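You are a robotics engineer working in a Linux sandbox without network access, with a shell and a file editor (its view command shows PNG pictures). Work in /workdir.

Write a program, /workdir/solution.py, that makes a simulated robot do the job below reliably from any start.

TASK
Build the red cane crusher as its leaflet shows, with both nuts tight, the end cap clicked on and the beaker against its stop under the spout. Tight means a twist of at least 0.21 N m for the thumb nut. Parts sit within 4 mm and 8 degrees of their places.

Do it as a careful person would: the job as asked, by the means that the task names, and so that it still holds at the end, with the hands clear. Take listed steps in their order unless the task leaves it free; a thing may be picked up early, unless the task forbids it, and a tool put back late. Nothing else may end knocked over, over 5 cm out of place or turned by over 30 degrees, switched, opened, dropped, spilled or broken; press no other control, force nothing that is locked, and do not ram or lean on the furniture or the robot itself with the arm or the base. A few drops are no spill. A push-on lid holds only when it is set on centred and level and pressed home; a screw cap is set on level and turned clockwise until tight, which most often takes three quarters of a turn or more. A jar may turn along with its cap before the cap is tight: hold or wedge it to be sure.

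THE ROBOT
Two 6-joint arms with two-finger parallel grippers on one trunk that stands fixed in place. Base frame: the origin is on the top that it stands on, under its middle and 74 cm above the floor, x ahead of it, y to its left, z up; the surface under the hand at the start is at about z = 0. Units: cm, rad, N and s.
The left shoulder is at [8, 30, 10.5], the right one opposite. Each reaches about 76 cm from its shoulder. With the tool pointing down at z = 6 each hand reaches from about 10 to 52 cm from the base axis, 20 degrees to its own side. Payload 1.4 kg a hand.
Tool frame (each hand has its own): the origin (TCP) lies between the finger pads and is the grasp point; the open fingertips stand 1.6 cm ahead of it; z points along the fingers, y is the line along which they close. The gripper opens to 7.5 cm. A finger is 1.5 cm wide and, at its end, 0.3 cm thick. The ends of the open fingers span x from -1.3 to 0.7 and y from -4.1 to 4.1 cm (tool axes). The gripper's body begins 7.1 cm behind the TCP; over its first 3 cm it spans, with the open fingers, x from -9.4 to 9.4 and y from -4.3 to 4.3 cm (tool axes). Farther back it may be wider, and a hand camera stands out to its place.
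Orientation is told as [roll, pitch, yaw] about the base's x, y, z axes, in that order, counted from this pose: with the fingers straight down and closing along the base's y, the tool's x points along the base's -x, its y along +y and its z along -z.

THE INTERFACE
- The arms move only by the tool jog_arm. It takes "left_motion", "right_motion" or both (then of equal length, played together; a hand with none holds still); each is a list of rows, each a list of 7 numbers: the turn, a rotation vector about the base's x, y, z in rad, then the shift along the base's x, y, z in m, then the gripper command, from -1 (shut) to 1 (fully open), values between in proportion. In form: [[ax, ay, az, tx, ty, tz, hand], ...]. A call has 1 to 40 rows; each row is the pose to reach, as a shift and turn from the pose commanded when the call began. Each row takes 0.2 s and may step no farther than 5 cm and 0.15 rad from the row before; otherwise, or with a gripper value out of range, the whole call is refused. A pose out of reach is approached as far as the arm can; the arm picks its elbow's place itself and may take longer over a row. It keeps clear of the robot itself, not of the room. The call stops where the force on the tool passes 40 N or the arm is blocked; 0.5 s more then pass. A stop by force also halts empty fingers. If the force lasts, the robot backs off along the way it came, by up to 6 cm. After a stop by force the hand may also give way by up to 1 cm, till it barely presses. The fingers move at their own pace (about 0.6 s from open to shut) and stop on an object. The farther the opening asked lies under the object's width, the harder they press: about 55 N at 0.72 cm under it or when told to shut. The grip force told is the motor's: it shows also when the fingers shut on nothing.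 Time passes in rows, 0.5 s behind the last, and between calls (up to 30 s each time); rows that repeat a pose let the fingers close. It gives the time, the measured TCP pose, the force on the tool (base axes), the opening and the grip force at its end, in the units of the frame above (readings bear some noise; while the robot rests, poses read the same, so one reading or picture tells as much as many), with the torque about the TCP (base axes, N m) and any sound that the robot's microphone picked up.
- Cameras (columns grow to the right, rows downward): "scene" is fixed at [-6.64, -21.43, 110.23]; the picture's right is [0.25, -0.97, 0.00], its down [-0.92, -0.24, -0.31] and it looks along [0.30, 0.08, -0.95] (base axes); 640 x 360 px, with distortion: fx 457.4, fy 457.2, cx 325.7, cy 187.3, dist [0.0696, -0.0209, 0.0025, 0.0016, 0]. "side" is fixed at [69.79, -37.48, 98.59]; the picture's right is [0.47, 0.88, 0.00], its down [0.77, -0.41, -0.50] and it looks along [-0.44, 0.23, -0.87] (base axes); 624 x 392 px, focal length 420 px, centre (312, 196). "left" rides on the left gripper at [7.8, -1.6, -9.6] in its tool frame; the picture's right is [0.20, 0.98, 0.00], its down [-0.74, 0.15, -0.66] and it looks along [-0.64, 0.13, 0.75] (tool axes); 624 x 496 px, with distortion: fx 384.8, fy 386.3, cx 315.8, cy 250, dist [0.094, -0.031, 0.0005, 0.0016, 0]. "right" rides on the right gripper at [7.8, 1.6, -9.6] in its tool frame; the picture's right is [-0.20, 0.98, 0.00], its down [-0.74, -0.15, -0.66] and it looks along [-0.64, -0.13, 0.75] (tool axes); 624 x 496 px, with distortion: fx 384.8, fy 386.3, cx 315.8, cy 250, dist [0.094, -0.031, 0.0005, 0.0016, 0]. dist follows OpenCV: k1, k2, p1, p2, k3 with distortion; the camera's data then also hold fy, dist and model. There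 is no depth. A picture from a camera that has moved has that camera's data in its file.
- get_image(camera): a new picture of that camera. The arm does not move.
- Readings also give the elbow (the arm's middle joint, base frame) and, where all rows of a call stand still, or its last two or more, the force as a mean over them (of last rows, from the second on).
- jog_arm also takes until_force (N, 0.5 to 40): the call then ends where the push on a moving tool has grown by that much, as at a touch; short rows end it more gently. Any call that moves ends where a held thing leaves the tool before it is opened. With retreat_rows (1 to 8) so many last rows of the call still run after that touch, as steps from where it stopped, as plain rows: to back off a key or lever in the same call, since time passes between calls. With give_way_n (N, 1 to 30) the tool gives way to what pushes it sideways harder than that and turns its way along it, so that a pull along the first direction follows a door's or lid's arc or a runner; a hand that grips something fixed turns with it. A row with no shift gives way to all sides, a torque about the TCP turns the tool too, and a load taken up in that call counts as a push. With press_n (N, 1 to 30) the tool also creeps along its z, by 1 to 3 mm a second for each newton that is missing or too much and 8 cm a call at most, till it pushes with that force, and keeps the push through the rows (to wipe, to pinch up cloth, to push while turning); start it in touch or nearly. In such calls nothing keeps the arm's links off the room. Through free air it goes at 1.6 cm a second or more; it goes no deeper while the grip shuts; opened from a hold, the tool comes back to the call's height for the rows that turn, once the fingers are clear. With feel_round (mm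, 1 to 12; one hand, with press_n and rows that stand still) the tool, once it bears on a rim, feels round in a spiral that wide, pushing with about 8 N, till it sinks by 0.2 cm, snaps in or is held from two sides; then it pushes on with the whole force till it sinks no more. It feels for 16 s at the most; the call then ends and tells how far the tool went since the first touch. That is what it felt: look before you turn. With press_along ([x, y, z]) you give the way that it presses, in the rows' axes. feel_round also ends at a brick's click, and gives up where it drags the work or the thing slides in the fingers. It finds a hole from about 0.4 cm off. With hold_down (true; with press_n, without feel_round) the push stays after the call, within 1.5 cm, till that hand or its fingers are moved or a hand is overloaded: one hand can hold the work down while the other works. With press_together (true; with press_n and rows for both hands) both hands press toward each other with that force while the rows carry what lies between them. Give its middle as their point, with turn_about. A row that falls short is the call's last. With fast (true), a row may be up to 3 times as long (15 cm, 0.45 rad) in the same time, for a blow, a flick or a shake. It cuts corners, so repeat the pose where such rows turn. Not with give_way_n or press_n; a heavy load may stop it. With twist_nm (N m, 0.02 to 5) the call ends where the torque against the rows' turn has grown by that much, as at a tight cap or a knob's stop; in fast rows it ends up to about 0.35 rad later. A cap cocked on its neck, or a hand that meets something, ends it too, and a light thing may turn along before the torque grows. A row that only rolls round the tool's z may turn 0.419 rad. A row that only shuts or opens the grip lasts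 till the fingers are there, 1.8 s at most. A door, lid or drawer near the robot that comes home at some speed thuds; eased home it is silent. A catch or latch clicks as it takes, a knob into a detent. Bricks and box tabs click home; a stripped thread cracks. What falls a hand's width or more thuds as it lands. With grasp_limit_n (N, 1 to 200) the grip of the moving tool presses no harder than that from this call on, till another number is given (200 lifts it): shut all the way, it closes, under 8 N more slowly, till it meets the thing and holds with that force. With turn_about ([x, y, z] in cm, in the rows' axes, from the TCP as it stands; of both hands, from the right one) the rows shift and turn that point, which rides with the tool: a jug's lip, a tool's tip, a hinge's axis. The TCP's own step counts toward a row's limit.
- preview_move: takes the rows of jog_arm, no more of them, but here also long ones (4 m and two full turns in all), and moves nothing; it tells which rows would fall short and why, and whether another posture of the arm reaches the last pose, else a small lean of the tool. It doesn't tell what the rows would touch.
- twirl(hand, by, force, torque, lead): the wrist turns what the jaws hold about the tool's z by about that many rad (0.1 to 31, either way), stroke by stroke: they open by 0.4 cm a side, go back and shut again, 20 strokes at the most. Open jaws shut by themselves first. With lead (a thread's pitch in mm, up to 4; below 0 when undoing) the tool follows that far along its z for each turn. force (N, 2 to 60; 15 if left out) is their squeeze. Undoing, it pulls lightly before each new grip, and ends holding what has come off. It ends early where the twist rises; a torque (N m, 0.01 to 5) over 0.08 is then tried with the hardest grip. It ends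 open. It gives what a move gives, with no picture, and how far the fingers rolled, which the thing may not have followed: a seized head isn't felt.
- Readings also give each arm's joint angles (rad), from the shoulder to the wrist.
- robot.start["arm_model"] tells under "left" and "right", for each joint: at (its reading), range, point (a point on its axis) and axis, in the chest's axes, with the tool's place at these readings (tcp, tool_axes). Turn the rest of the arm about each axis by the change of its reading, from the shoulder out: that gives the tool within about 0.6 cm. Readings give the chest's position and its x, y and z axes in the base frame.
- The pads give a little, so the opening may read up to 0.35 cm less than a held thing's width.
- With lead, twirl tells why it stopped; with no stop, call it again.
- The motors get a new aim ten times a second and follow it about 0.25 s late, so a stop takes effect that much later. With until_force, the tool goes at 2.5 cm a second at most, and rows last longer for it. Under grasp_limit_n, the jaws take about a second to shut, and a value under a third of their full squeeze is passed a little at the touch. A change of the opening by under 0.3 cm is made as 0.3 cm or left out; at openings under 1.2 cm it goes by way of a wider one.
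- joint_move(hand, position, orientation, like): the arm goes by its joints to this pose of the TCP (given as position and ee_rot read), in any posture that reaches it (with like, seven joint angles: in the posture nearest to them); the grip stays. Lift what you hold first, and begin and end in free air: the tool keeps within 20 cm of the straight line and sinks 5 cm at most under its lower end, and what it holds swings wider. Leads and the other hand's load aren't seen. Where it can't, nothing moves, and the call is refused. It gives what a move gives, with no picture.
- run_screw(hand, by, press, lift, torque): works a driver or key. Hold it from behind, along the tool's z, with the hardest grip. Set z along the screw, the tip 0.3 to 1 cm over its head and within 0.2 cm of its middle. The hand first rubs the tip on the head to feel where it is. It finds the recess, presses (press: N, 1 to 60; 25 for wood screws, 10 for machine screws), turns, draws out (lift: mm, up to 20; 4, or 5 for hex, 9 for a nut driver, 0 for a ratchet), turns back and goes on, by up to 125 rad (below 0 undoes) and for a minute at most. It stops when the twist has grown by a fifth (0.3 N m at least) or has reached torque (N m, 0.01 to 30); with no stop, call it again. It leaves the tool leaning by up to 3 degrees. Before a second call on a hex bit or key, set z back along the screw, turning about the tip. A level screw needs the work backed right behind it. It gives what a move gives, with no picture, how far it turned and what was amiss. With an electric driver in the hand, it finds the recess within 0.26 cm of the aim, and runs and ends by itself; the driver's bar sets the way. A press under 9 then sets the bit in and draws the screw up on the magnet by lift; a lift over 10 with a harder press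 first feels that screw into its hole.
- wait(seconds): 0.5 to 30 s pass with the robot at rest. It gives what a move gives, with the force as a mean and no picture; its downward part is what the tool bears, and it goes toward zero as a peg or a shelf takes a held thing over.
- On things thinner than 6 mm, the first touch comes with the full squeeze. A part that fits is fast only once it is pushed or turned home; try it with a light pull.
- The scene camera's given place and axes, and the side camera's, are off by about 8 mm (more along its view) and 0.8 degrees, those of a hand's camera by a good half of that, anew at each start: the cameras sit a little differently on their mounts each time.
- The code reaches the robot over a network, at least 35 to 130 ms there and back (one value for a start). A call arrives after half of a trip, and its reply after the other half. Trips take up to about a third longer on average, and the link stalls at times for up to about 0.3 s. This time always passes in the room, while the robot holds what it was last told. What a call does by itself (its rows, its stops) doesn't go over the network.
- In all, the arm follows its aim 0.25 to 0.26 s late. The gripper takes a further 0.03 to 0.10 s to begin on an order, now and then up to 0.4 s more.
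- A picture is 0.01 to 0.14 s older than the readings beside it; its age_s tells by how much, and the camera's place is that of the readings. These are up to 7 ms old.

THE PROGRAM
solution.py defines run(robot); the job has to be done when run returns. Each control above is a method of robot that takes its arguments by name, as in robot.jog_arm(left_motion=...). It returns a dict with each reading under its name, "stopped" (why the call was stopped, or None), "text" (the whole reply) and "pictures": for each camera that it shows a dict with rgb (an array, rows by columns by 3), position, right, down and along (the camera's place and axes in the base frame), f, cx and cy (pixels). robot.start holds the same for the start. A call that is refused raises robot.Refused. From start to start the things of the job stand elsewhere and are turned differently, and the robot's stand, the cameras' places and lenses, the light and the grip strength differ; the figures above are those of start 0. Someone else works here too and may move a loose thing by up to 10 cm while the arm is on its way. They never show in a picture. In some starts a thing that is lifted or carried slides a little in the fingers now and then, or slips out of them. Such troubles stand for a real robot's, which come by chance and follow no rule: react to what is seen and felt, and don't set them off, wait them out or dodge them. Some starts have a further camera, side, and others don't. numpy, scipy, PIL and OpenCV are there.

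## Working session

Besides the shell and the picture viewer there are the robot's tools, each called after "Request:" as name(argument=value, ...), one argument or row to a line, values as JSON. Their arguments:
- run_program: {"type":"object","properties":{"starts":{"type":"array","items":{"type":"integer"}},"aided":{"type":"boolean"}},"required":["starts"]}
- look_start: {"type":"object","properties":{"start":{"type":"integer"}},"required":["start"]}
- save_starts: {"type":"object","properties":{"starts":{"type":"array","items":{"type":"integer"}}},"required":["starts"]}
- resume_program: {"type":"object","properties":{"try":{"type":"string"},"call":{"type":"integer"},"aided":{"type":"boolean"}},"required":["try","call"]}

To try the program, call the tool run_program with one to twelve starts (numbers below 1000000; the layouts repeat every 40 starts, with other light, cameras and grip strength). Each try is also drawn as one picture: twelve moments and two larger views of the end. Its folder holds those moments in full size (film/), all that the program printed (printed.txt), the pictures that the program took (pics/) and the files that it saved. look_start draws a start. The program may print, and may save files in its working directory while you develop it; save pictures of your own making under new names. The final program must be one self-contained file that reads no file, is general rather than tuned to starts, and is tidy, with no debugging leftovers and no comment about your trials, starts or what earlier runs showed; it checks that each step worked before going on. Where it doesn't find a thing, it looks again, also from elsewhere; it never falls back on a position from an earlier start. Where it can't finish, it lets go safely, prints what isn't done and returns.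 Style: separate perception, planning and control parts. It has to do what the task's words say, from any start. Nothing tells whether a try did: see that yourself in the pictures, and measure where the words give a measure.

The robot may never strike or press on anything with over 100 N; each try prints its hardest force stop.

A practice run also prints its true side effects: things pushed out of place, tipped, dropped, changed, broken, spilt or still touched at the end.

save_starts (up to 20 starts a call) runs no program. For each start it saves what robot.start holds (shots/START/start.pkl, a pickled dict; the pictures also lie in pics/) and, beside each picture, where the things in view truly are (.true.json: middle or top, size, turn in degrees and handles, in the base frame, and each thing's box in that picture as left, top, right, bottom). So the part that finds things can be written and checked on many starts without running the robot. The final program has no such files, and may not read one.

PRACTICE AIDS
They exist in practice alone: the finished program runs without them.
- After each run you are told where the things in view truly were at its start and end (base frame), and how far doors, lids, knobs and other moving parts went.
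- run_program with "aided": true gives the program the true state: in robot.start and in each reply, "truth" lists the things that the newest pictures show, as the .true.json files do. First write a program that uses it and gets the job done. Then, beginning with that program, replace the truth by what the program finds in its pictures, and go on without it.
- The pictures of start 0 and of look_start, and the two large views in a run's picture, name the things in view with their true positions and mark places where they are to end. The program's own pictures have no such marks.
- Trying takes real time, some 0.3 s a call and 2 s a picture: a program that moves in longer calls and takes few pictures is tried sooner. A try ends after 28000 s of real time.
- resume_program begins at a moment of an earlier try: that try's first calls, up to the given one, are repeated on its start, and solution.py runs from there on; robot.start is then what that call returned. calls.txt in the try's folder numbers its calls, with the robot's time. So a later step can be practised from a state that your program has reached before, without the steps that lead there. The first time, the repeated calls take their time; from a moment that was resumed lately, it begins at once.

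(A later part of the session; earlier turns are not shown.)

```bash
cd /workdir && sed -n 412,500p runs/028_start12/log.txt | sed -e 's/  */ /g;s/\[ /[/g;s/ \]/]/g' | cut -c1-170 | grep -v "^hold" | head -60; grep -h "VERIFY gear\|VERIFY top" runs/02[4-8]_start*/log.txt | awk '{print $2,$3,$4,$5}' | tr '\n' ';' | cut -c1-3000
```

```text
LEG 14 gear left [22.22 -4.22 2.18] 37.5 (0, 0, 1.6) False 2.89
sighted gear [-0.31 0.14 -0.11] 0.76
sighted gear [0.05 -0.02 0.03] 0.79
at grasp [0.07 0.18 -0.07]
closed gear -0.14 47.5
side view 0.66 130
measure l 0.89/255 r 0.60/317 held l 0.69/222 held r 0.39/85 bias [-0.23 0.14 -0.04 -0.08 -0.05 0.05] [-0.14 0.14 -0.02 -0.06 0.06 0.08]
 v047
off [0.3 -0.43 6.59] tilt [-0.87 0.43] yaw -160.94
peck 5.0 4.29 [-0.15 -0.04 0.] [0.8, -0.2, 0.3] 2.24
slide 2.49 2.52 [-0.15 -0.01 0.] [1.5, -0.6, 1.7]
slide 0.72 0.77 [-0.11 0.03 0.] [1.4, -0.5, 1.2]
slide -0.25 0.02 [0.16 -0.04 -0.] [-2.3, 0.2, 4.1]
measure l 0.57/156 r 0.41/377 bias [-0.24 0.02 0.15 -0. -0.03 0.01] [-0.07 0.07 -0.07 -0.05 0.06 0.03]
 v048
VERIFY gear 0.22 214.63 [-0.1 0.09 0.12] [-0.21 -0.16] -160.48
measure l 0.57/1030 l 0.74/751 bias [-0.17 0.22 0.03 -0.02 0. 0.14] [-0.05 -0.08 -0.32 -0.05 -0.03 -0.03]
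 v049
measure l 0.63/1143 l 0.67/1038 l 0.56/1018 bias [0.18 -0.12 0.03 -0.11 -0.05 0.] [0.18 -0.04 -0.02 -0.05 -0.09 0.1] [-0.11 -0.68 0.03 -0.21 -0.08 -0.13]
 v050
VERIFY gear 0.19 765.46 [-0.09 0.06 0.15] [-0.31 -0.62] -158.51
TROUBLE the gear is not to be seen in its seat
measure l 0.62/536 l 0.67/1295 bias [-0.18 -0.33 -0.01 -0.05 -0.03 -0.02] [-0.02 -0.3 0.17 -0.1 0.03 0.07]
 v051
inspect [28.01 28.44 2.8] 0 0 None -inf 0.0
inspect [13.01 41.16 2.3] 9 3 gear -99.48 0.17
inspect [46.89 58.09 2.3] 35 3 gear 30.05 0.49
inspect [47.55 70.63 2.3] 37 4 gear -5.42 0.38
inspect [50.52 70.63 0.9] 40 4 gear -47.54 0.29
inspect [50.52 -21.44 0.9] 40 3 gear 3.12 0.42
inspect [24.12 67. 2.3] 43 3 gear -97.28 0.12
inspect [46.56 28.39 2.3] 46 3 gear 23.49 0.47
inspect [3. 10.24 2.3] 49 3 gear -78.19 0.19
inspect [17.52 69.31 2.3] 50 3 gear -71.05 0.24
inspect [7.29 37.63 2.3] 50 3 gear -53.8 0.28
inspect [7.29 -22.1 2.3] 53 3 gear -15.09 0.36
inspect [38.31 68.98 2.3] 53 4 gear -24.74 0.34
inspect [50.19 1.99 0.9] 56 3 gear 89.44 0.83
inspect [8.61 24.76 3.3] 59 3 gear -11.03 0.36
inspect [24.78 48.85 2.3] 62 3 gear -62.42 0.22
inspect [4.65 -21.11 0.9] 62 3 gear -14.57 0.36
inspect [4.98 39.28 0.9] 62 3 gear -41.79 0.26
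inspect [8.94 39.28 0.9] 62 4 gear -63.52 0.28
inspect [5.31 23.11 2.3] 64 4 gear -18.93 0.36
inspect [9.27 20.47 0.9] 64 5 gear -31.0 0.34
plan gear 0.4 3.8
LEG 14 gear left [38.4 8.1 1.91] 30.0 (0, 0, 1.6) False 4.15
sighted gear [-0.12 -0.15 -0.08] 0.64
sighted gear [0.1 0.13 0.03] 0.66
at grasp [0.2 -0.11 -0.08]
closed gear -0.23 53.5
 ! 1011 jog_arm [('stopped', 'stopped in row 9 (left hand): the held thing left the tool; the commanded pose is now the measured one'), ('heard', 'thud')]
TROUBLE the left arm stopped on its way (stopped in row 9 (left hand): the held thing left the tool; the commanded pose is now the measured one)
measure l 0.62/861 l 0.63/857 bias [0.2 0.09 -0.06 0.03 0.04 0.01] [0.13 0.07 -0.17 -0. 0.05 0.03]
 v052
inspect [41.52 21.12 1.2] 3 3 gear 341.31 0.9
ok gear [42.19 17.81 1.] 341 0.9 0
inspect [46.65 28.56 2.3] 16 3 gear 44.52 0.58
inspect [50.85 70.61 0.9] 39 3 gear -4.82 0.37
inspect [53.82 70.28 0.9] 39 3 gear -9.71 0.33
top plate 0.95 374.33;top plate 0.86 461.1;top plate 0.5 604.3;gear 0.64 277.94 [0.12;gear 0.67 403.12 [;gear 0.74 385.28 [-0.02;top plate 0.86 141.62;gear 0.69 311.16 [0.01;gear 0.72 331.01 [-0.08;gear 0.74 313.49 [;top plate 0.95 474.47;top plate 0.79 662.5;top plate 0.86 446.43;gear 0.66 309.1 [0.07;gear 0.65 314.41 [-0.07;gear 0.67 331.16 [-0.02;top plate 0.98 136.52;gear 0.53 90.36 [;gear 0.73 262.81 [-0.02;top plate 0.92 467.31;gear 0.69 342.36 [-0.07;gear 0.63 261.3 [-0.07;gear 0.68 310.77 [-0.09;top plate 0.94 429.8;gear 0.67 309.99 [;gear 0.72 314.85 [;gear 0.75 381.68 [0.03;top plate 0.96 444.33;gear 0.73 328.57 [0.03;gear 0.73 338.46 [;gear 0.72 372.99 [-0.02;top plate 0.9 343.98;gear 0.68 325.28 [-0.1;gear 0.61 265.78 [0.06;gear 0.69 299.95 [0.02;top plate 0.88 141.76;gear 0.22 214.63 [-0.1;gear 0.19 765.46 [-0.09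;gear 0.25 134.82 [0.01;gear 0.24 608.23 [-0.08;gear 0.07 284.29 [;gear 0.08 620.5 [;top plate 0.85 356.22;gear 0.23 332.99 [-0.03;gear 0.2 590.12 [-0.03;gear 0.05 323.0 [-0.32;gear 0.09 675.11 [0.02;gear 0.14 184.21 [0.14;gear 0.14 632.89 [0.08;top plate 0.84 149.43;gear 0.7 181.85 [-0.16;gear 0.62 330.96 [;gear 0.74 336.64 [-0.03;top plate 0.92 420.23;gear 0.75 314.14 [0.09;gear 0.74 282.55 [0.;gear 0.74 389.97 [0.;top plate 0.91 427.33;gear 0.68 301.45 [-0.05;gear 0.68 340.85 [0.08;gear 0.65 299.98 [0.06;top plate 0.18 454.04;top plate 0.19 792.17;
```

```bash
cd /workdir && ls runs/028_start12/v04[789]* runs/028_start12/v050*; python3 -c "
from PIL import Image
import glob
fs=sorted(glob.glob('runs/028_start12/v047*')+glob.glob('runs/028_start12/v050*'))
ims=[Image.open(f) for f in fs]
print([i.size for i in ims])
W=max(i.width for i in ims);H=sum(i.height for i in ims)
o=Image.new('RGB',(W,H));y=0
for i in ims:o.paste(i,(0,y));y+=i.height
o.save('tmp/a.png')"; cat dev/devrun.py | head -80
```

```text
runs/028_start12/v047_gea.jpg
runs/028_start12/v048_gea.jpg
runs/028_start12/v049_gea.jpg
runs/028_start12/v050_gea.jpg
[(1000, 500), (1500, 500)]
import sys,pickle,time,os,importlib.util,traceback,glob
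LOG=open('log.txt','w')
def devlog(*a):
    print(*[np.round(x,2) if isinstance(x,(np.ndarray,float)) else x for x in a],file=LOG,flush=True)
class Spy:
    """counts calls, keeps the metadata of pictures"""
    def __init__(s,r): s.r=r;s.start=r.start;s.Refused=r.Refused;s.n=0;s.last=r.start;s.meta=[];s.drive=None;s.rec=[];s.truth=r.start.get('truth')
    def __getattr__(s,k):
        f=getattr(s.r,k)
        def call(**a):
            r=f(**a);s.n+=1
            if k=='get_image':
                c=a['camera'];s.truth=r.get('truth');s.meta.append(dict(n=s.n,cam=c,lens={x:y for x,y in r['pictures'][c].items() if x!='rgb'},last={x:y for x,y in s.last.items() if x not in('pictures','truth','text','arm_model')},truth=r.get('truth')))
                pickle.dump(s.meta,open('meta.pkl','wb'))
            else:
                s.last=r
                odd=[(x,r[x]) for x in r if not x.startswith(('left_','right_','time_s','text','pictures','truth','chest','head')) and r[x] and 'joints allow' not in x and 'stops so far' not in x and 'stopped in' not in x]
                if odd: devlog('  !',s.n,k,odd)
            return r
        return call
def which_start(robot):
    p=np.r_[robot.start['left_position'],robot.start['right_position']]
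    T=pickle.load(open('/workdir/tmp/startpos.pkl','rb'));return min(T,key=lambda s:norm(T[s]-p))
def unpack_scene(d):
    K={k.name:k for k in COUNTS};S=Scene(Part(BASE,Frame(d['base'],None)),d['wood'] if isinstance(d['wood'],tuple) else tuple(tuple(d['wood'][h]) for h in HANDS))
    S.boards=[(BOARDS[k],Frame(a,None)) for k,a in d['boards']];S.stands=[(STAND,Frame(a@pose((-2.5*(k>0)*('v2' not in d),0,0)),None)) for k,a in enumerate(d['stands'])];S.clutter=[Solid(*c) for c in d['clutter']]
    S.parts=[Part(K[n],Frame(grounded(S,K[n],a),doubt(3*DEG,.2))) for n,a in d['parts']];return S
def dev_setup(robot,H):
    s=which_start(robot);d=pickle.load(open(f'/workdir/tmp/scene{s}.pkl','rb'))
    for h in HANDS:
        t=H.drive.tool(h);az=-SIDE[h]*H.drive.joints(h)[0]
        H.drive.play(h,H.drive.line(h,nudged(t,np.r_[-0.45*heading(az+np.pi/2),-2,0,13]),step=2))
    for h in HANDS: H.arms[h].values=d['values'][h].copy()
    H.scene=unpack_scene(d);H.unseen=[];H.floor=0.;devlog('start',s,os.getcwd());return s
NPIC=[0]
def snap(outlines,part):
    """drawn outlines, one panel a picture"""
    ims=[];name=part.kind.name[:3];centre=part.middle() if part.kind in(PLATE,CRANK) else part.frame.world()[:3,3];half=max(4.5,min(12,1.2*part.kind.shape.size))
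    for p in dict.fromkeys(o.picture for o in outlines):
        if centre is None: c,k=p.size/2,1.
        else: c,dep=p.project(centre);k=250/(half*p.focal[0]/dep)
        A=np.array([[-k,0,250+k*c[0]],[0,-k,250+k*c[1]]]);im=cv2.warpAffine((255*(p.rgb[:,:,::-1]/255.)**0.8).astype(np.uint8),A,(500,500),flags=cv2.INTER_CUBIC)
        for o in outlines:
            if o.picture is p and len(o.rows):
                for x in o.lay()[1]@A[:,:2].T+A[:,2]: cv2.circle(im,tuple(np.round(x*16).astype(int)),11,(255,255,0),-1,cv2.LINE_AA,4)
        ims.append(im)
    NPIC[0]+=1;devlog('  v%03d'%NPIC[0]);ims and cv2.imwrite('v%03d_%s.jpg'%(NPIC[0],name),np.hstack(ims))
REC=[]
def record(drive):
    play=drive.play
    def logged(hand,*a,**k):
        r=play(hand,*a,**k);R=drive.readings
        REC.append(dict(hand=hand,aim=drive.aim[hand].copy(),read=drive.read(hand),f=R[hand+'_ft_force'],m=R[hand+'_moment'],load=drive.load[hand],stop=r,t=R['time_s']));pickle.dump(REC,open('rec.pkl','wb'));return r
    drive.play=logged
def save_state(W,robot,tag):
    """checkpoint for resume_program"""
    S=W.scene;d=W.drive
    part=lambda p:(p.kind.name,p.frame.at,p.frame.cov,SEATS.index(p.seat) if p.seat else None)
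    st=dict(v2=1,values={h:W.arms[h].values for h in HANDS},base=S.base.frame.at,wood=S.wood,boards=[(1 if len(sh.fine)>1 else -1,f.at) for sh,f in S.boards],stands=[f.at for _,f in S.stands],clutter=[(c.at,c.half,c.round) for c in S.clutter],parts=[],
        full=[part(p) for p in S.parts],held={h:part(p) for h,p in W.held.items()},drive={k:getattr(d,k) for k in('aim','lead','push','asked','load','wish','readings','lenses')},more={k:getattr(W,k) for k in('done',) if hasattr(W,k)})
    st['drive']['readings']={k:v for k,v in d.readings.items() if k not in('pictures','truth','arm_model')}
    pickle.dump(st,open('ck_%03d_%s.pkl'%(robot.n,tag),'wb'));devlog('== checkpoint',robot.n,tag,'t=%.0f cpu=%.0f'%(d.readings['time_s'],time.process_time()))
def resume(robot,f):
    st=pickle.load(open(glob.glob('/workdir/runs/'+f+'*.pkl')[0],'rb'));K={k.name:k for k in COUNTS}
    robot.start=dict(st['drive']['readings'],pictures=st['drive']['lenses']);robot.last=robot.start;robot.n=int(f.split('ck_')[1][:3]);W=Builder(robot);S=W.scene=unpack_scene(st)
    for h in HANDS: W.arms[h].values=st['values'][h]
    W.unseen=[];W.floor=0.;vars(W.drive).update(st['drive']);vars(W).update(st['more'])
    S.parts=[Part(K[n],Frame(a,c,S.base.frame if k is not None else None),None if k is None else SEATS[k]) for n,a,c,k in st['full']]
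    W.held={h:Part(K[n],Frame(a,c,Frame(W.drive.tool(h)@W.arms[h].mount(),None))) for h,(n,a,c,k) in st['held'].items()};return W

def dump_scene(W,f):
    S=W.scene
    pickle.dump(dict(v2=1,values={h:W.arms[h].values for h in HANDS},base=S.base.frame.at,wood=S.wood,boards=[(1 if len(sh.fine)>1 else -1,fr.at) for sh,fr in S.boards],stands=[fr.at for _,fr in S.stands],clutter=[(c.at,c.half,c.round) for c in S.clutter],parts=[(p.kind.name,p.frame.at) for p in S.parts]),open(f,'wb'))
def full(robot,ck=None,last=20):
    robot=Spy(robot);t0=time.time();W=resume(robot,ck) if ck else Builder(robot);end='done'
    try:
        if not ck: W.survey();dump_scene(W,'scene.pkl');devlog('missing',[k.name for k in W.scene.missing()])
        for seat in SEATS[W.done:last]:
            save_state(W,robot,'s%02d'%W.done);devlog('real %.0f'%(time.time()-t0));W.persist(seat);W.done+=1
    except Trouble as e: end=str(e)
```

View /workdir/tmp/a.png

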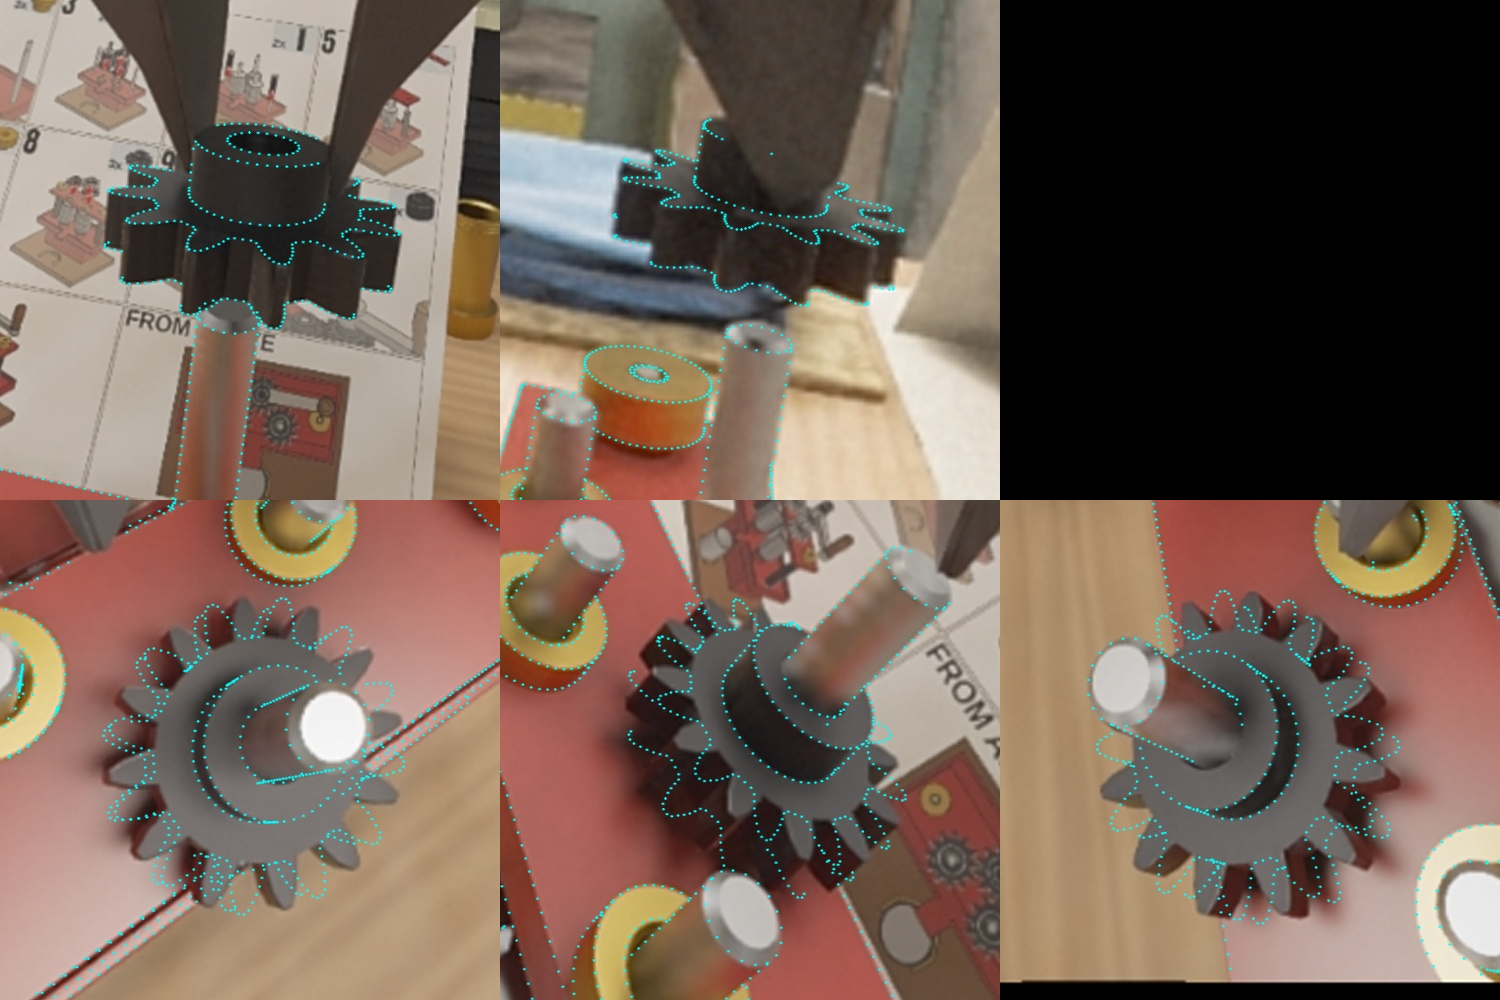

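```bash
cd /workdir && cat src/k_work.py
```

```text
class Worker(Scout):
    """Takes parts up and sets them down, guided by the hands' cameras. `tried` is the hand that last set about such a
    thing, with its posture."""
    tried = None

    def sighted(self, part, picture, span, lying):
        """Corrects the pose of a part, lying or in the air, by a fresh picture. Tells whether that shows it."""
        fit, frame = find_nearby(part, picture, self.scene.screens([part]), span, lying)
        moved = carry(frame.at, part.kind.shape.middle) - part.middle()
        log("sighted", part.kind.name, moved, fit)
        if fit > np.interp(norm(moved), (0.4, 0.9), (0.12, 0.42)):
            part.frame = frame
        return part.frame is frame

    def take(self, leg, alone=True):
        """Shuts a hand on a part in a leg's hold. Unless it is `alone`, the other arm has to stay where it is."""
        part, hand, drive = leg.part, leg.hand, self.drive
        grasp = part.frame.world() @ leg.hold
        self.tried = hand, self.arms[hand].joints_for(grasp)
        opening, back = self.approach(hand, part, leg.grip, grasp)
        self.go(hand, self.arms[hand].joints_for(shifted(grasp, back)), opening, alone)
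        for share, span in ((0.3, 1.0), (0.0, 0.3)):
            before = part.frame.world()
            if not (self.sighted(part, drive.picture(hand), span, alone) or part.seat or not alone):
                raise Missed(f"the {part.kind.name} is not where it was")
            grasp = follows(part.kind, before, part.frame.world(), leg.grip.point) @ grasp
            drive.reach(hand, shifted(grasp, share * back))
        log("at grasp", step_between(drive.tool(hand), grasp)[3:])
        if self.pinch(hand, part, leg.grip) > 0.2 and leg.grip.past:
            drive.fingers(hand, max(opening, drive.opening(hand) + 0.5))
            axis = part.frame.world()[:3, 2]
            drive.reach(hand, shifted(grasp, -0.25 * axis * np.sign(axis @ grasp[:3, 2])))
            self.pinch(hand, part, leg.grip)
        self.take_over(hand, part, leg.grip)

    def pick(self, leg):
        shift = way_off(self.scene, leg.part)
        try:
            self.take(leg)
        except Missed:
            self.withdraw(leg.hand)
            self.forget(leg.part)
            raise
        self.drive.load[leg.hand] = leg.part.kind.mass
        self.drive.reach(leg.hand, shifted(self.drive.tool(leg.hand), shift))

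    def hand_over(self, leg):
        """Passes a held part to the other hand, which takes it in a leg's hold."""
        drive, part, taker, giver = self.drive, leg.part, leg.hand, OTHER[leg.hand]
        self.check_hold(giver)
        holds = {giver: inverse(self.in_tool(giver)), taker: leg.hold}
        spaces = {hand: Space(self.arms[hand], self.riding(hand), self.scene.solids()) for hand in HANDS}
        self.go(giver, self.arms[giver].joints_for(meeting_pose(spaces, holds, self.rng) @ holds[giver]))
        self.check_hold(giver)
        at, riding = drive.tool(giver) @ self.in_tool(giver), self.held.pop(giver).frame
        part.loosen(at)
        self.scene.parts.append(part)
        try:
            self.take(leg, False)
        except Trouble:
            with contextlib.suppress(Trouble):
                self.withdraw(taker)
            self.scene.parts.remove(part)
            part.frame, self.held[giver] = riding, part
            raise
        drive.load[taker] = part.kind.mass
        drive.relax(giver)
        drive.fingers(giver, FULL_OPENING)
        drive.reach(giver, drive.tool(giver) @ pose(-5 * Z))
        self.park(giver)

    def check_hold(self, hand, least=0.14):
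        """Finds the held part's pose in the fingers; returns the picture that told it."""
        part = self.held[hand]
        if not self.holds(hand):
            raise Trouble(f"the {part.kind.name} has slipped from the fingers")
        picture = self.drive.picture(hand)
        if find_in_hand(part, picture, self.arms[hand].mount()) < least:
            raise Trouble(f"the {part.kind.name} has shifted in the fingers")
        return picture

    def put(self, hand, rests):
        """Sets the held part down on the table, in the first of the rests that the hand can take it to."""
        drive, arm, kind = self.drive, self.arms[hand], self.held[hand].kind
        self.check_hold(hand, -1.0)
        turns = {0: np.arange(0, 360, 5), 1: np.zeros(1), 12: np.arange(15, 360, 30)}[kind.fold] * DEG
        for let_go, lying in rests:
            with contextlib.suppress(Trouble):
                at = best_pose(arm, self.scene.solids(), self.in_tool(hand), drive.opening(hand) + 0.9,
                               let_go @ spin(turns), (0.1 * Z, 2.5 * Z))
                break
        else:
            raise Trouble(f"no place to set the {kind.name} down")
        tool = at @ inverse(self.in_tool(hand))
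        self.tried = hand, arm.joints_for(tool)
        self.go(hand, arm.joints_for(shifted(tool, 2.5 * Z)))
        drive.reach(hand, shifted(tool, -0.25 * Z), 3.0)
        log("put", step_between(tool, drive.tool(hand))[3:])
        part = self.let_go(hand, 1.4)
        drive.play(hand, [drive.wish[hand]] * 4)
        part.frame.at = lying @ inverse(let_go) @ at if kind.fold else lying
        self.withdraw(hand)
        if not np.allclose(let_go, lying):
            self.forget(part)

    def put_aside(self, hand):
        part = self.held[hand]
        self.put(hand, itertools.chain(rests_for(self.scene, part), topples_for(self.scene, part, self.rng)))


class Fitting:
    """Brings the part that a hand holds into its seat, while the other hand's camera watches."""

    def __init__(self, worker, hand, seat):
        self.worker, self.hand, self.seat = worker, hand, seat
        self.drive, self.scene, self.arm, self.part = worker.drive, worker.scene, worker.arms[hand], worker.held[hand]
        self.out = self.scene.base.frame.at[:3, :3] @ seat.out
        self.seated, self.watched = None, False

    def mesh_turn(self, at):
        """The least turn with which a gear in a pose meshes with the gear on the long shaft."""
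        mate = next((part for part in self.scene.parts if part.kind is GEAR and part.seat
                     and part.seat.shaft is ROLL_SEATS[0]), None)
        if mate is None or self.seat.kind is not GEAR:
            return 0.0
        between = np.arctan2(*(at[:3, 3] - mate.middle())[1::-1])
        return wrap(2 * between - yaw_of(mate.frame.world()) - yaw_of(at) + np.pi / 12, np.pi / 6)

    def posture(self, distance):
        return self.arm.joints_for(shifted(self.seated, distance * self.out))

    def arrive(self):
        """Takes the part to where it waits before the first gate, and the other camera to a view of it."""
        worker, hand, seat = self.worker, self.hand, self.seat
        worker.check_hold(hand)
        turns = np.zeros(1) if seat.kind.fold == 1 else np.arange(96) * np.pi / 48
        poses = self.scene.base.frame.at @ pose(seat.place) @ spin(turns)
        poses = poses @ spin(np.array([self.mesh_turn(at) for at in poses]))
        at = best_pose(self.arm, self.scene.solids(), worker.in_tool(hand), self.drive.opening(hand), poses,
                       way_in(self.scene, seat))
        self.seated = at @ inverse(worker.in_tool(hand))
        worker.tried = hand, self.posture(seat.gates[0])
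        waiting = np.array([self.posture(seat.gates[0] + more) for more in (0.8, 1.1, 1.4, 1.7)])
        merits = worker.space(hand).clearance(waiting, 0.8) + 0.02 * np.arange(4) * (self.arm.room(waiting) > 0.04)
        worker.go(hand, waiting[merits.argmax()])
        self.watch(at)

    def watch(self, at):
        worker, hand, other, seat = self.worker, self.hand, OTHER[self.hand], self.seat
        postures = [self.drive.joints(hand), self.posture(seat.gates[0] / 2), self.posture(seat.drop)]
        middles, radii = (np.concatenate(each) for each in zip(*[worker.balls(hand, q) for q in postures]))
        space = Space(worker.arms[other], hand_balls(other, FULL_OPENING), self.scene.solids(), (middles, radii))
        places = [(x, 0, 0) for x, _ in STUDS] if seat.kind is PLATE else heading(np.arange(4) * np.pi / 2) * 0.7
        points = np.concatenate([carry(at, places) + (gate + more) * self.out
                                 for gate, more in ((seat.gates[0], 0.8), (seat.gates[0], 0.0), (seat.gates[-1], 0.0))])
        eye = carry(self.drive.tool(hand), self.arm.mount()[:3, 3])
        for q in side_views(space, self.drive.lenses[other], self.drive.balls(hand), points, eye, self.scene.screens(),
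                            self.drive.joints(other), worker.rng):
            with contextlib.suppress(Trouble):
                if travel_between(q, self.drive.joints(other)) > 0.02:
                    worker.go(other, q, FULL_OPENING, tidy=False)
                self.watched = True
                return
        worker.make_room(hand, postures)

    def measure(self, gate):
        """Finds in fresh pictures the tool's pose, as the arm's model has it, in which the part is seated."""
        part, seat, base = self.part, self.seat, self.scene.base
        pictures = [self.worker.check_hold(self.hand)]
        if self.watched:
            pictures.append(self.drive.picture(OTHER[self.hand]))
        modelled = pictures[0].frame.at
        if find_crusher(self.scene, pictures, part)[base][0] < 0.3:
            raise Trouble("the crusher is not where it was")
        into_model = modelled @ inverse(pictures[0].frame.at)
        goal = base.frame.at @ pose(seat.place)
        if seat.shaft and gate == seat.gates[0]:
            top = seat.place[2] + gate - seat.shaft.place[2]
            goal = shifted(goal, (carry(self.scene.fitted(seat.shaft).frame.world(), top * Z) - goal[:3, 3]) * [1, 1, 0])
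        at = inverse(goal) @ part.frame.world()
        log("off", at[:3, 3], "tilt", at[:2, 2] / DEG, "yaw", yaw_of(at) / DEG)
        move = follows(part.kind, part.frame.world(), goal, (0, 0, 0))
        move = turn_about(goal[:3, 3], rot_about(Z, self.mesh_turn(move @ part.frame.world()))) @ move
        self.seated = into_model @ move @ inverse(into_model) @ self.drive.tool(self.hand)

    def offset(self):
        """How far the part has still to go along its way, and its shift across the way."""
        origin = self.worker.in_tool(self.hand)[:3, 3]
        offset = carry(self.drive.tool(self.hand), origin) - carry(self.seated, origin)
        return offset @ self.out, offset - (offset @ self.out) * self.out

    def slide(self, distance):
        """Moves the part on to a distance from its seat, a short way at a time, till something stops it."""
        while True:
            aim = max(distance, self.offset()[0] - 1.8)
            self.drive.reach(self.hand, shifted(self.seated, aim * self.out), 3.5)
            log("slide", aim, *self.offset(), self.drive.readings[self.hand + "_ft_force"])
            if aim == distance or self.offset()[0] > aim + 1.0:
                return

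    def run_up(self, gate):
        """The distance from the seat at which the hand best sets out for a gate."""
        distances = gate + np.array((0.3, 0.6, 0.9, 1.2) if gate == self.seat.gates[0] else (0.3, 0.6))
        postures = np.array([self.posture(distance) for distance in distances])
        space = Space(self.arm, hand_balls(self.hand, self.drive.opening(self.hand)), self.scene.solids())
        return distances[np.argmax(space.clearance(postures, 0.2) + 0.05 * distances * (self.arm.room(postures) > 0.02))]

    def peck(self, gate, distance, aside):
        """Draws the part back from a gate and moves it on to a distance from its seat, shifted aside."""
        drive, hand = self.drive, self.hand
        up = drive.line(hand, shifted(self.seated, aside + self.run_up(gate) * self.out), step=0.7)
        down = drive.line(hand, shifted(self.seated, aside + distance * self.out), self.arm.tool(up[-1]), 0.5)
        drive.play(hand, [*up, up[-1], *down])

    def enter(self, gate):
        """Gets the part past one of its seat's gates. After a miss it aims anew, and then a little round about."""
        drive, hand, seat, aside = self.drive, self.hand, self.seat, np.zeros(3)
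        low = max(gate - 0.7, seat.drop - 0.2)
        if gate != seat.gates[0]:
            self.slide(gate + 0.5)
        for misses in range(7):
            if misses or gate == seat.gates[0] or seat.kind in (GEAR, PLATE):
                self.measure(gate)
            if misses:
                self.peck(gate, gate + 0.3, 0 * Z)
                aside = 0.15 * (misses > 1) * np.cross(heading(2.5 * misses), self.out) - 0.7 * self.offset()[1]
            self.peck(gate, low, aside)
            if gate - 0.35 <= self.offset()[0] < gate - 0.05:
                drive.reach(hand, shifted(self.seated, aside + (low - 0.35) * self.out), 2.5)
            log("peck", gate, *self.offset(), drive.readings[hand + "_ft_force"], drive.opening(hand))
            if self.offset()[0] < gate - 0.35:
                if not misses and norm(self.offset()[1]) < 0.35:
                    return
                self.measure(gate)
                if norm(self.offset()[1]) < 0.6:
                    return
            drive.reach(hand, shifted(drive.tool(hand), max(gate + 0.4 - self.offset()[0], 0.2) * self.out), 3.5)
        raise Trouble(f"the {seat.kind.name} does not go in")

    def insert(self):
        """Brings the part into its seat and lets it go. If it does not go in, it is drawn back."""
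        worker, seat = self.worker, self.seat
        self.arrive()
        self.drive.sounds.clear()
        try:
            for gate in seat.gates:
                self.enter(gate)
            self.slide(seat.drop - 0.25)
            if seat.kind is CAP:
                self.press()
        except Trouble as trouble:
            log("  in fitting:", trouble)
            if worker.holds(self.hand):
                self.drive.push[self.hand] = np.zeros(3)
                self.drive.reach(self.hand, shifted(self.seated, (seat.gates[0] + 0.8) * self.out), 3.5)
                raise
        worker.let_go(self.hand).sit(seat, self.scene.base)
        worker.withdraw(self.hand)

    def press(self):
        """Pushes the part home, harder and harder, till it snaps."""
        drive, hand = self.drive, self.hand
        for force in range(6, 52, 3):
            if {"snap", "click"} & {*drive.sounds}:
                return
            drive.push[hand] = -force * self.out
            drive.play(hand, [self.posture(0.0)] * 3)
            log("press", force, *self.offset(), drive.readings[hand + "_ft_force"], drive.sounds)
        raise Trouble(f"the {self.seat.kind.name} does not snap on")


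class Screwing:
    """Turns a thumb nut down its stud, stroke by stroke, with a leaning hand."""
    OPEN, TWIST = 4.1, 0.42

    def __init__(self, worker, nut):
        self.worker, self.drive, self.scene, self.nut = worker, worker.drive, worker.scene, nut
        self.at = self.scene.base.frame.at @ pose((*nut.seat.place[:2], PLATE_TOP + 0.2))
        solids = self.scene.solids([nut])
        plans = {hand: longest_stroke(Space(worker.arms[hand], hand_balls(hand, self.OPEN), solids), self.at)
                 for hand in HANDS}
        self.hand = min(plans, key=lambda hand: plans[hand][0])
        self.tools = plans[self.hand][1]
        if self.tools is None:
            raise Trouble("no hand can turn the thumb nut")
        self.arm = worker.arms[self.hand]
        log("stroke", self.hand, 7.5 * (len(self.tools) - 1), np.arccos(-self.tools[0][2, 2]) / DEG, plans[self.hand][0])

    def sight(self):
        """Finds the nut's height over the plate, and sets the stroke about the nut as the hand's camera sees it."""
        picture = self.drive.picture(self.hand)
        modelled, self.nut.frame.cov = picture.frame.at, doubt(np.array([0.5, 0.5, 1]) * DEG, (0.03, 0.03, 0.3))
        find_crusher(self.scene, [picture])
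        at = modelled @ inverse(picture.frame.at) @ self.scene.base.frame.at
        shift = carry(at, (*self.nut.seat.place[:2], PLATE_TOP + 0.2)) - self.at[:3, 3]
        self.at, self.tools = shifted(self.at, shift), shifted(self.tools, shift)
        log("nut", shift, self.nut.frame.at[2, 3] - PLATE_TOP)
        return self.nut.frame.at[2, 3] - PLATE_TOP

    def arrive(self):
        worker, grasp = self.worker, self.tools[len(self.tools) // 2]
        worker.tried = self.hand, self.arm.joints_for(grasp)
        worker.make_room(self.hand, self.arm.joints_for(self.tools))
        back = worker.approach(self.hand, self.nut, NUT.grips[0], grasp)[1]
        worker.go(self.hand, self.arm.joints_for(shifted(grasp, back)), self.OPEN)
        self.sight()
        self.drive.reach(self.hand, self.tools[len(self.tools) // 2])
        self.swing_back()

    def postures(self, step):
        """The stroke's postures, a step of turn apart."""
        turns = -np.arange(0, (len(self.tools) - 1) * np.pi / 24, step)
        return self.arm.joints_for(turn_about(self.at[:3, 3], rot_about(Z, turns)) @ self.tools[0])

    def swing_back(self):
        """Opens the fingers and takes them back to the stroke's start."""
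        self.drive.relax(self.hand)
        self.drive.fingers(self.hand, self.OPEN)
        postures = self.postures(7.5 * DEG)
        self.drive.play(self.hand, postures[travel_between(postures, self.drive.joints(self.hand)).argmin()::-1])

    def grip(self):
        self.drive.fingers(self.hand, 2.0)
        if not 2.4 < self.drive.opening(self.hand) < 3.2:
            self.drive.fingers(self.hand, self.OPEN)
            raise Trouble("the fingers did not get the thumb nut")

    def twist(self):
        return self.drive.readings[f"{self.hand}_moment"][2]

    def run_down(self):
        """Turns the nut till it bears on the plate. Returns the twist that the arm reads when the nut runs free."""
        free, height, turned = [0.05], self.sight(), 0.0
        for _ in range(90):
            self.grip()
            stopped = self.drive.play(self.hand, self.postures((6 if height > 0.25 else 3) * DEG), twist_nm=0.25)
            free += [self.twist()] * (not stopped)
            self.swing_back()
            turned += len(self.tools) * np.pi / 24
            if stopped or turned > 2.5 * np.pi:
                before, height, turned = height, self.sight(), 0.0
                if stopped and height < 0.1:
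                    return np.median(free)
                if not stopped and height > max(before - 0.04, 0.3):
                    break
        if height > THREAD - 0.15:
            self.nut.loosen(self.nut.frame.world())
        raise Trouble("the thumb nut does not run down its stud")

    def tighten(self):
        self.arrive()
        wanted = self.run_down() + self.TWIST
        for _ in range(4):
            self.grip()
            for posture in self.postures(2 * DEG):
                if self.drive.play(self.hand, [posture] * 2) or self.twist() > wanted:
                    break
            twist = self.twist()
            log("twist", twist, wanted)
            self.drive.relax(self.hand)
            self.drive.fingers(self.hand, self.OPEN)
            if twist > wanted:
                self.nut.frame.at, self.nut.frame.cov = pose((*self.nut.seat.place[:2], PLATE_TOP)), doubt(0.01, 0.03)
                return
            self.swing_back()
        raise Trouble("the thumb nut does not get tight")
```

```bash
cd /workdir && grep -n "class Seat" -A48 src/c_shape.py; grep -n "^class Part" -A45 src/*.py | cut -d- -f3- ; ./lg.sh 028_start36 8 9 "^hold|inspect" | head -50
```

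```text
224:class Seat:
225-    """A part's place in the base's frame, to which it comes from the direction `out`. On its way it enters or passes
226-    something at each of the distances in `gates`, and it falls the last `drop` on its own. `shaft` is the seat of the
227-    roll over whose shaft it goes, and `droop` the angle by which it then hangs towards its x."""
228-    kind: Kind
229-    place: tuple
230-    gates: tuple
231-    drop: float = 0.0
232-    shaft: object = None
233-    out: tuple = (0, 0, 1)
234-    droop: float = 0.0
235-
236-    def at(self, turn):
237-        """The pose of the seated part, turned so far about its axis."""
238-        return pose(self.place, rot_about(Z, turn) @ rot_about(Y, self.droop))
239-
240-    def offset(self, at):
241-        """How far a part's pose lies before the seat, and how far beside its way."""
242-        offset = at[:3, 3] - self.place
243-        return offset @ self.out, norm(np.cross(offset, self.out))
244-
245-
246-ROLL_SEATS = [Seat(kind, (*at, 8.3), (1.5,)) for kind, at in zip((LONG_ROLL, SHORT_ROLL, SHORT_ROLL), SOCKETS[::-1])]
247-
248-
249-def _on_shaft(kind, roll, z, gates=(), drop=0.0, droop=0.0):
250-    top = roll.place[2] + roll.kind.corners[:, 2].max()
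251-    return Seat(kind, (*roll.place[:2], z), (top - z, *gates), drop, roll, droop=droop)
252-
253-
254-SEATS = ([Seat(BUSH, (*roll.place[:2], 8.1), (1.1,), 0.45) for roll in ROLL_SEATS] + ROLL_SEATS
255-         + [Seat(SLEEVE, (*at, TRAY_FLOOR), (STUD_TOP - TRAY_FLOOR,)) for at in STUDS]
256-         + [Seat(PLATE, (0, 3.2, 16.3), (6.4, 3.3, 2.3))]
257-         + [_on_shaft(BUSH, roll, 16.0, (1.1,), 0.45) for roll in ROLL_SEATS]
258-         + [Seat(NUT, (*at, PLATE_TOP + THREAD), (STUD_TOP - PLATE_TOP - THREAD,)) for at in STUDS]
259-         + [_on_shaft(GEAR, roll, 17.7, (1.0,) * (roll.kind is SHORT_ROLL)) for roll in ROLL_SEATS]
260-         + [_on_shaft(CRANK, ROLL_SEATS[0], 19.9, droop=3.7 * DEG), _on_shaft(CAP, ROLL_SEATS[0], 21.92),
261-            Seat(BEAKER, (0, -5.6, BASE_TOP + 0.1), (0.9,), out=(0, -0.995, 0.1))])
262-COUNTS = {seat.kind: sum(other.kind is seat.kind for other in SEATS) for seat in SEATS}
src/f_find.py:151:class Part:
    kind: Kind
    frame: Frame
    seat: Seat = None

    def solids(self):
        return [solid.moved(self.frame.world()) for solid in self.kind.shape.rough]

    def screens(self):
        """Its solids that surely hide what lies behind them."""
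        at = self.frame.world()
        return [solid.moved(at) for solid in self.kind.shape.fine if solid.half.max() > 0.5 and solid.half.min() > 0.2]

    def middle(self):
        return carry(self.frame.world(), self.kind.shape.middle)

    def sit(self, seat, base, spread=1.0):
        """Makes the part ride in a seat of the base, turned about its axis as it is."""
        at = seat.at(yaw_of(inverse(base.frame.at) @ self.frame.world()))
        cov = doubt(np.array([2 * spread, 2 * spread, 3]) * DEG, np.array([0.15, 0.15, 0.3]) * spread)
        self.frame, self.seat = Frame(at, cov, base.frame), seat

    def loosen(self, at):
        self.frame, self.seat = Frame(at, doubt(3 * DEG, 0.2)), None


@dataclass(eq=False)
class Scene:
    """What stands on the table. `boards` and `stands` hold shapes with their frames."""
    base: Part = None
    wood: tuple = None
    boards: list = field(default_factory=list)
    stands: list = field(default_factory=list)
    clutter: list = field(default_factory=list)
    parts: list = field(default_factory=list)

    def things(self, without):
        return [part for part in [self.base] + self.parts if part and part not in without]

    def fixtures(self):
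        return self.clutter + [s.moved(frame.at) for shape, frame in self.boards + self.stands for s in shape.rough]

    def solids(self, without=()):
        return self.fixtures() + [s for part in self.things(without) for s in part.solids()]

    def screens(self, without=()):
LEG 8 top plate left [42.2 -17.17 2.59] 37.5 (-3, 0, 0.4) False 5.54
sighted top plate [0.22 -0.01 0.15] 1.05
sighted top plate [-0.17 -0.13 0.05] 1.06
at grasp [0.1 -0.01 -0.]
closed top plate -0.06 58.0
side view 0.68 26
measure l 0.66/107 r 0.75/418 held l 1.01/268 held r 0.95/243 bias [0.23 0.07 0.05 -0.01 0.02 0.06] [0.07 0.14 -0.03 0.02 -0.02 0.07]
 v019
off [-0.16 0.08 8.08] tilt [0.59 -0.45] yaw -0.06
peck 6.4 5.56 [-0.21 -0.02 0.] [1.8, -1.1, 0.3] 5.94
slide 3.8 3.76 [-0.34 -0.01 -0.] [0.0, -0.8, -0.7]
measure l 0.60/109 r 0.73/367 held l 0.96/253 held r 0.98/245 bias [0.42 0.1 0.37 0.05 0.02 0.03] [0.13 0.15 -0.02 0.02 -0.07 0.06]
 v020
off [-0.27 0.01 3.72] tilt [0.69 -0.01] yaw -0.14
peck 3.3 2.46 [-0.25 -0.07 0.] [1.1, -0.5, -0.6] 5.94
slide 2.8 2.64 [-0.27 -0.14 0.] [-0.9, 0.0, -5.4]
measure l 0.64/166 r 0.71/323 held l 0.93/252 held r 0.98/248 bias [0.31 0.08 0.19 0.03 0.05 0.05] [0.17 0.16 -0.05 -0.01 -0.08 0.06]
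 v021
off [-0.27 -0.22 2.67] tilt [0.4 0.19] yaw -0.61
peck 2.3 1.69 [0.08 -0.14 0.] [-3.2, -0.6, 4.8] 5.94
slide -0.11 1.08 [0.13 -0.15 0.] [-10.5, 2.3, 23.5]
measure l 0.33/380 r 0.32/508 bias [0.06 -0.07 -0.11 0.01 0.18 0.02] [0.06 0.06 -0.1 -0.03 -0.04 0.03]
 v022
VERIFY top plate 0.18 454.04 [0.08 0.08 0.79] [-1.03 -0.87] -0.9
measure l 0.52/1188 l 0.59/715 bias [0.12 -0.08 0.02 -0.04 -0.03 -0.08] [0.05 -0.04 -0.32 0.08 0.13 0.02]
 v023
measure l 0.45/840 l 0.53/934 l 0.44/939 bias [-0.37 0. -0.18 -0.15 0.05 -0.02] [-0.06 0.09 -0.09 -0.12 0.01 0.05] [0.11 -0.33 -0.08 0.06 0.05 0.02]
 v024
VERIFY top plate 0.19 792.17 [0.01 -0.07 1.36] [-1.24 -0.13] -2.08
TROUBLE the top plate is not to be seen in its seat
measure l 0.36/885 l 0.45/1101 bias [-0.43 -0.1 -0.12 -0.08 -0.01 -0.13] [-0.31 0.06 0.01 0.07 0.1 -0.04]
 v025
BASE [np.float64(0.36360603624231913)] [-0. 0. 0.06 0.11 0.1 0.]
TROUBLE no top plate is to be found
measure l 0.33/1051 l 0.47/1001 bias [0.09 -0.24 0.31 0.03 0.06 -0.1] [0.45 0.03 -0.07 -0.02 -0.04 0.07]
 v026
BASE [np.float64(0.32098314375483805)] [0. 0. -0.04 -0.01 -0.07 -0.]
TROUBLE no top plate is to be found
measure l 0.30/1102 l 0.45/983 bias [0.15 -0.06 -0.01 0.12 0.1 0.12] [0.04 -0.1 0.04 -0.09 0. 0.01]
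 v027
BASE [np.float64(0.32774185833438224)] [0. 0. -0.11 -0.04 -0.11 0.]
TROUBLE no top plate is to be found
== checkpoint 625 end t=1409 cpu=262
```

```bash
cd /workdir && cat > dev/vv.py <<'E'
import sys,glob
from PIL import Image
run=sys.argv[1];fs=[glob.glob(f'/workdir/runs/{run}/v{int(n):03d}*')[0] for n in sys.argv[2:]]
ims=[Image.open(f) for f in fs]
W=max(i.width for i in ims);H=sum(i.height for i in ims)
o=Image.new('RGB',(W,H));y=0
for i in ims:o.paste(i,(0,y));y+=i.height
o.save('/workdir/tmp/a.png')
E
python3 dev/vv.py 028_start36 22 24; grep -n -i "plate" runs/028_start36/printed.txt | head; ls runs/028_start36 | grep -v "^v0\|^ck" | head -20
```

```text
1:8 no top plate is to be found | 4 troubles, 253 pics, real 2215 cpu 263 sim 1427
calls.txt
film
film.png
keep
log.txt
meta.pkl
pics
printed.txt
scene.pkl
solution.py
```

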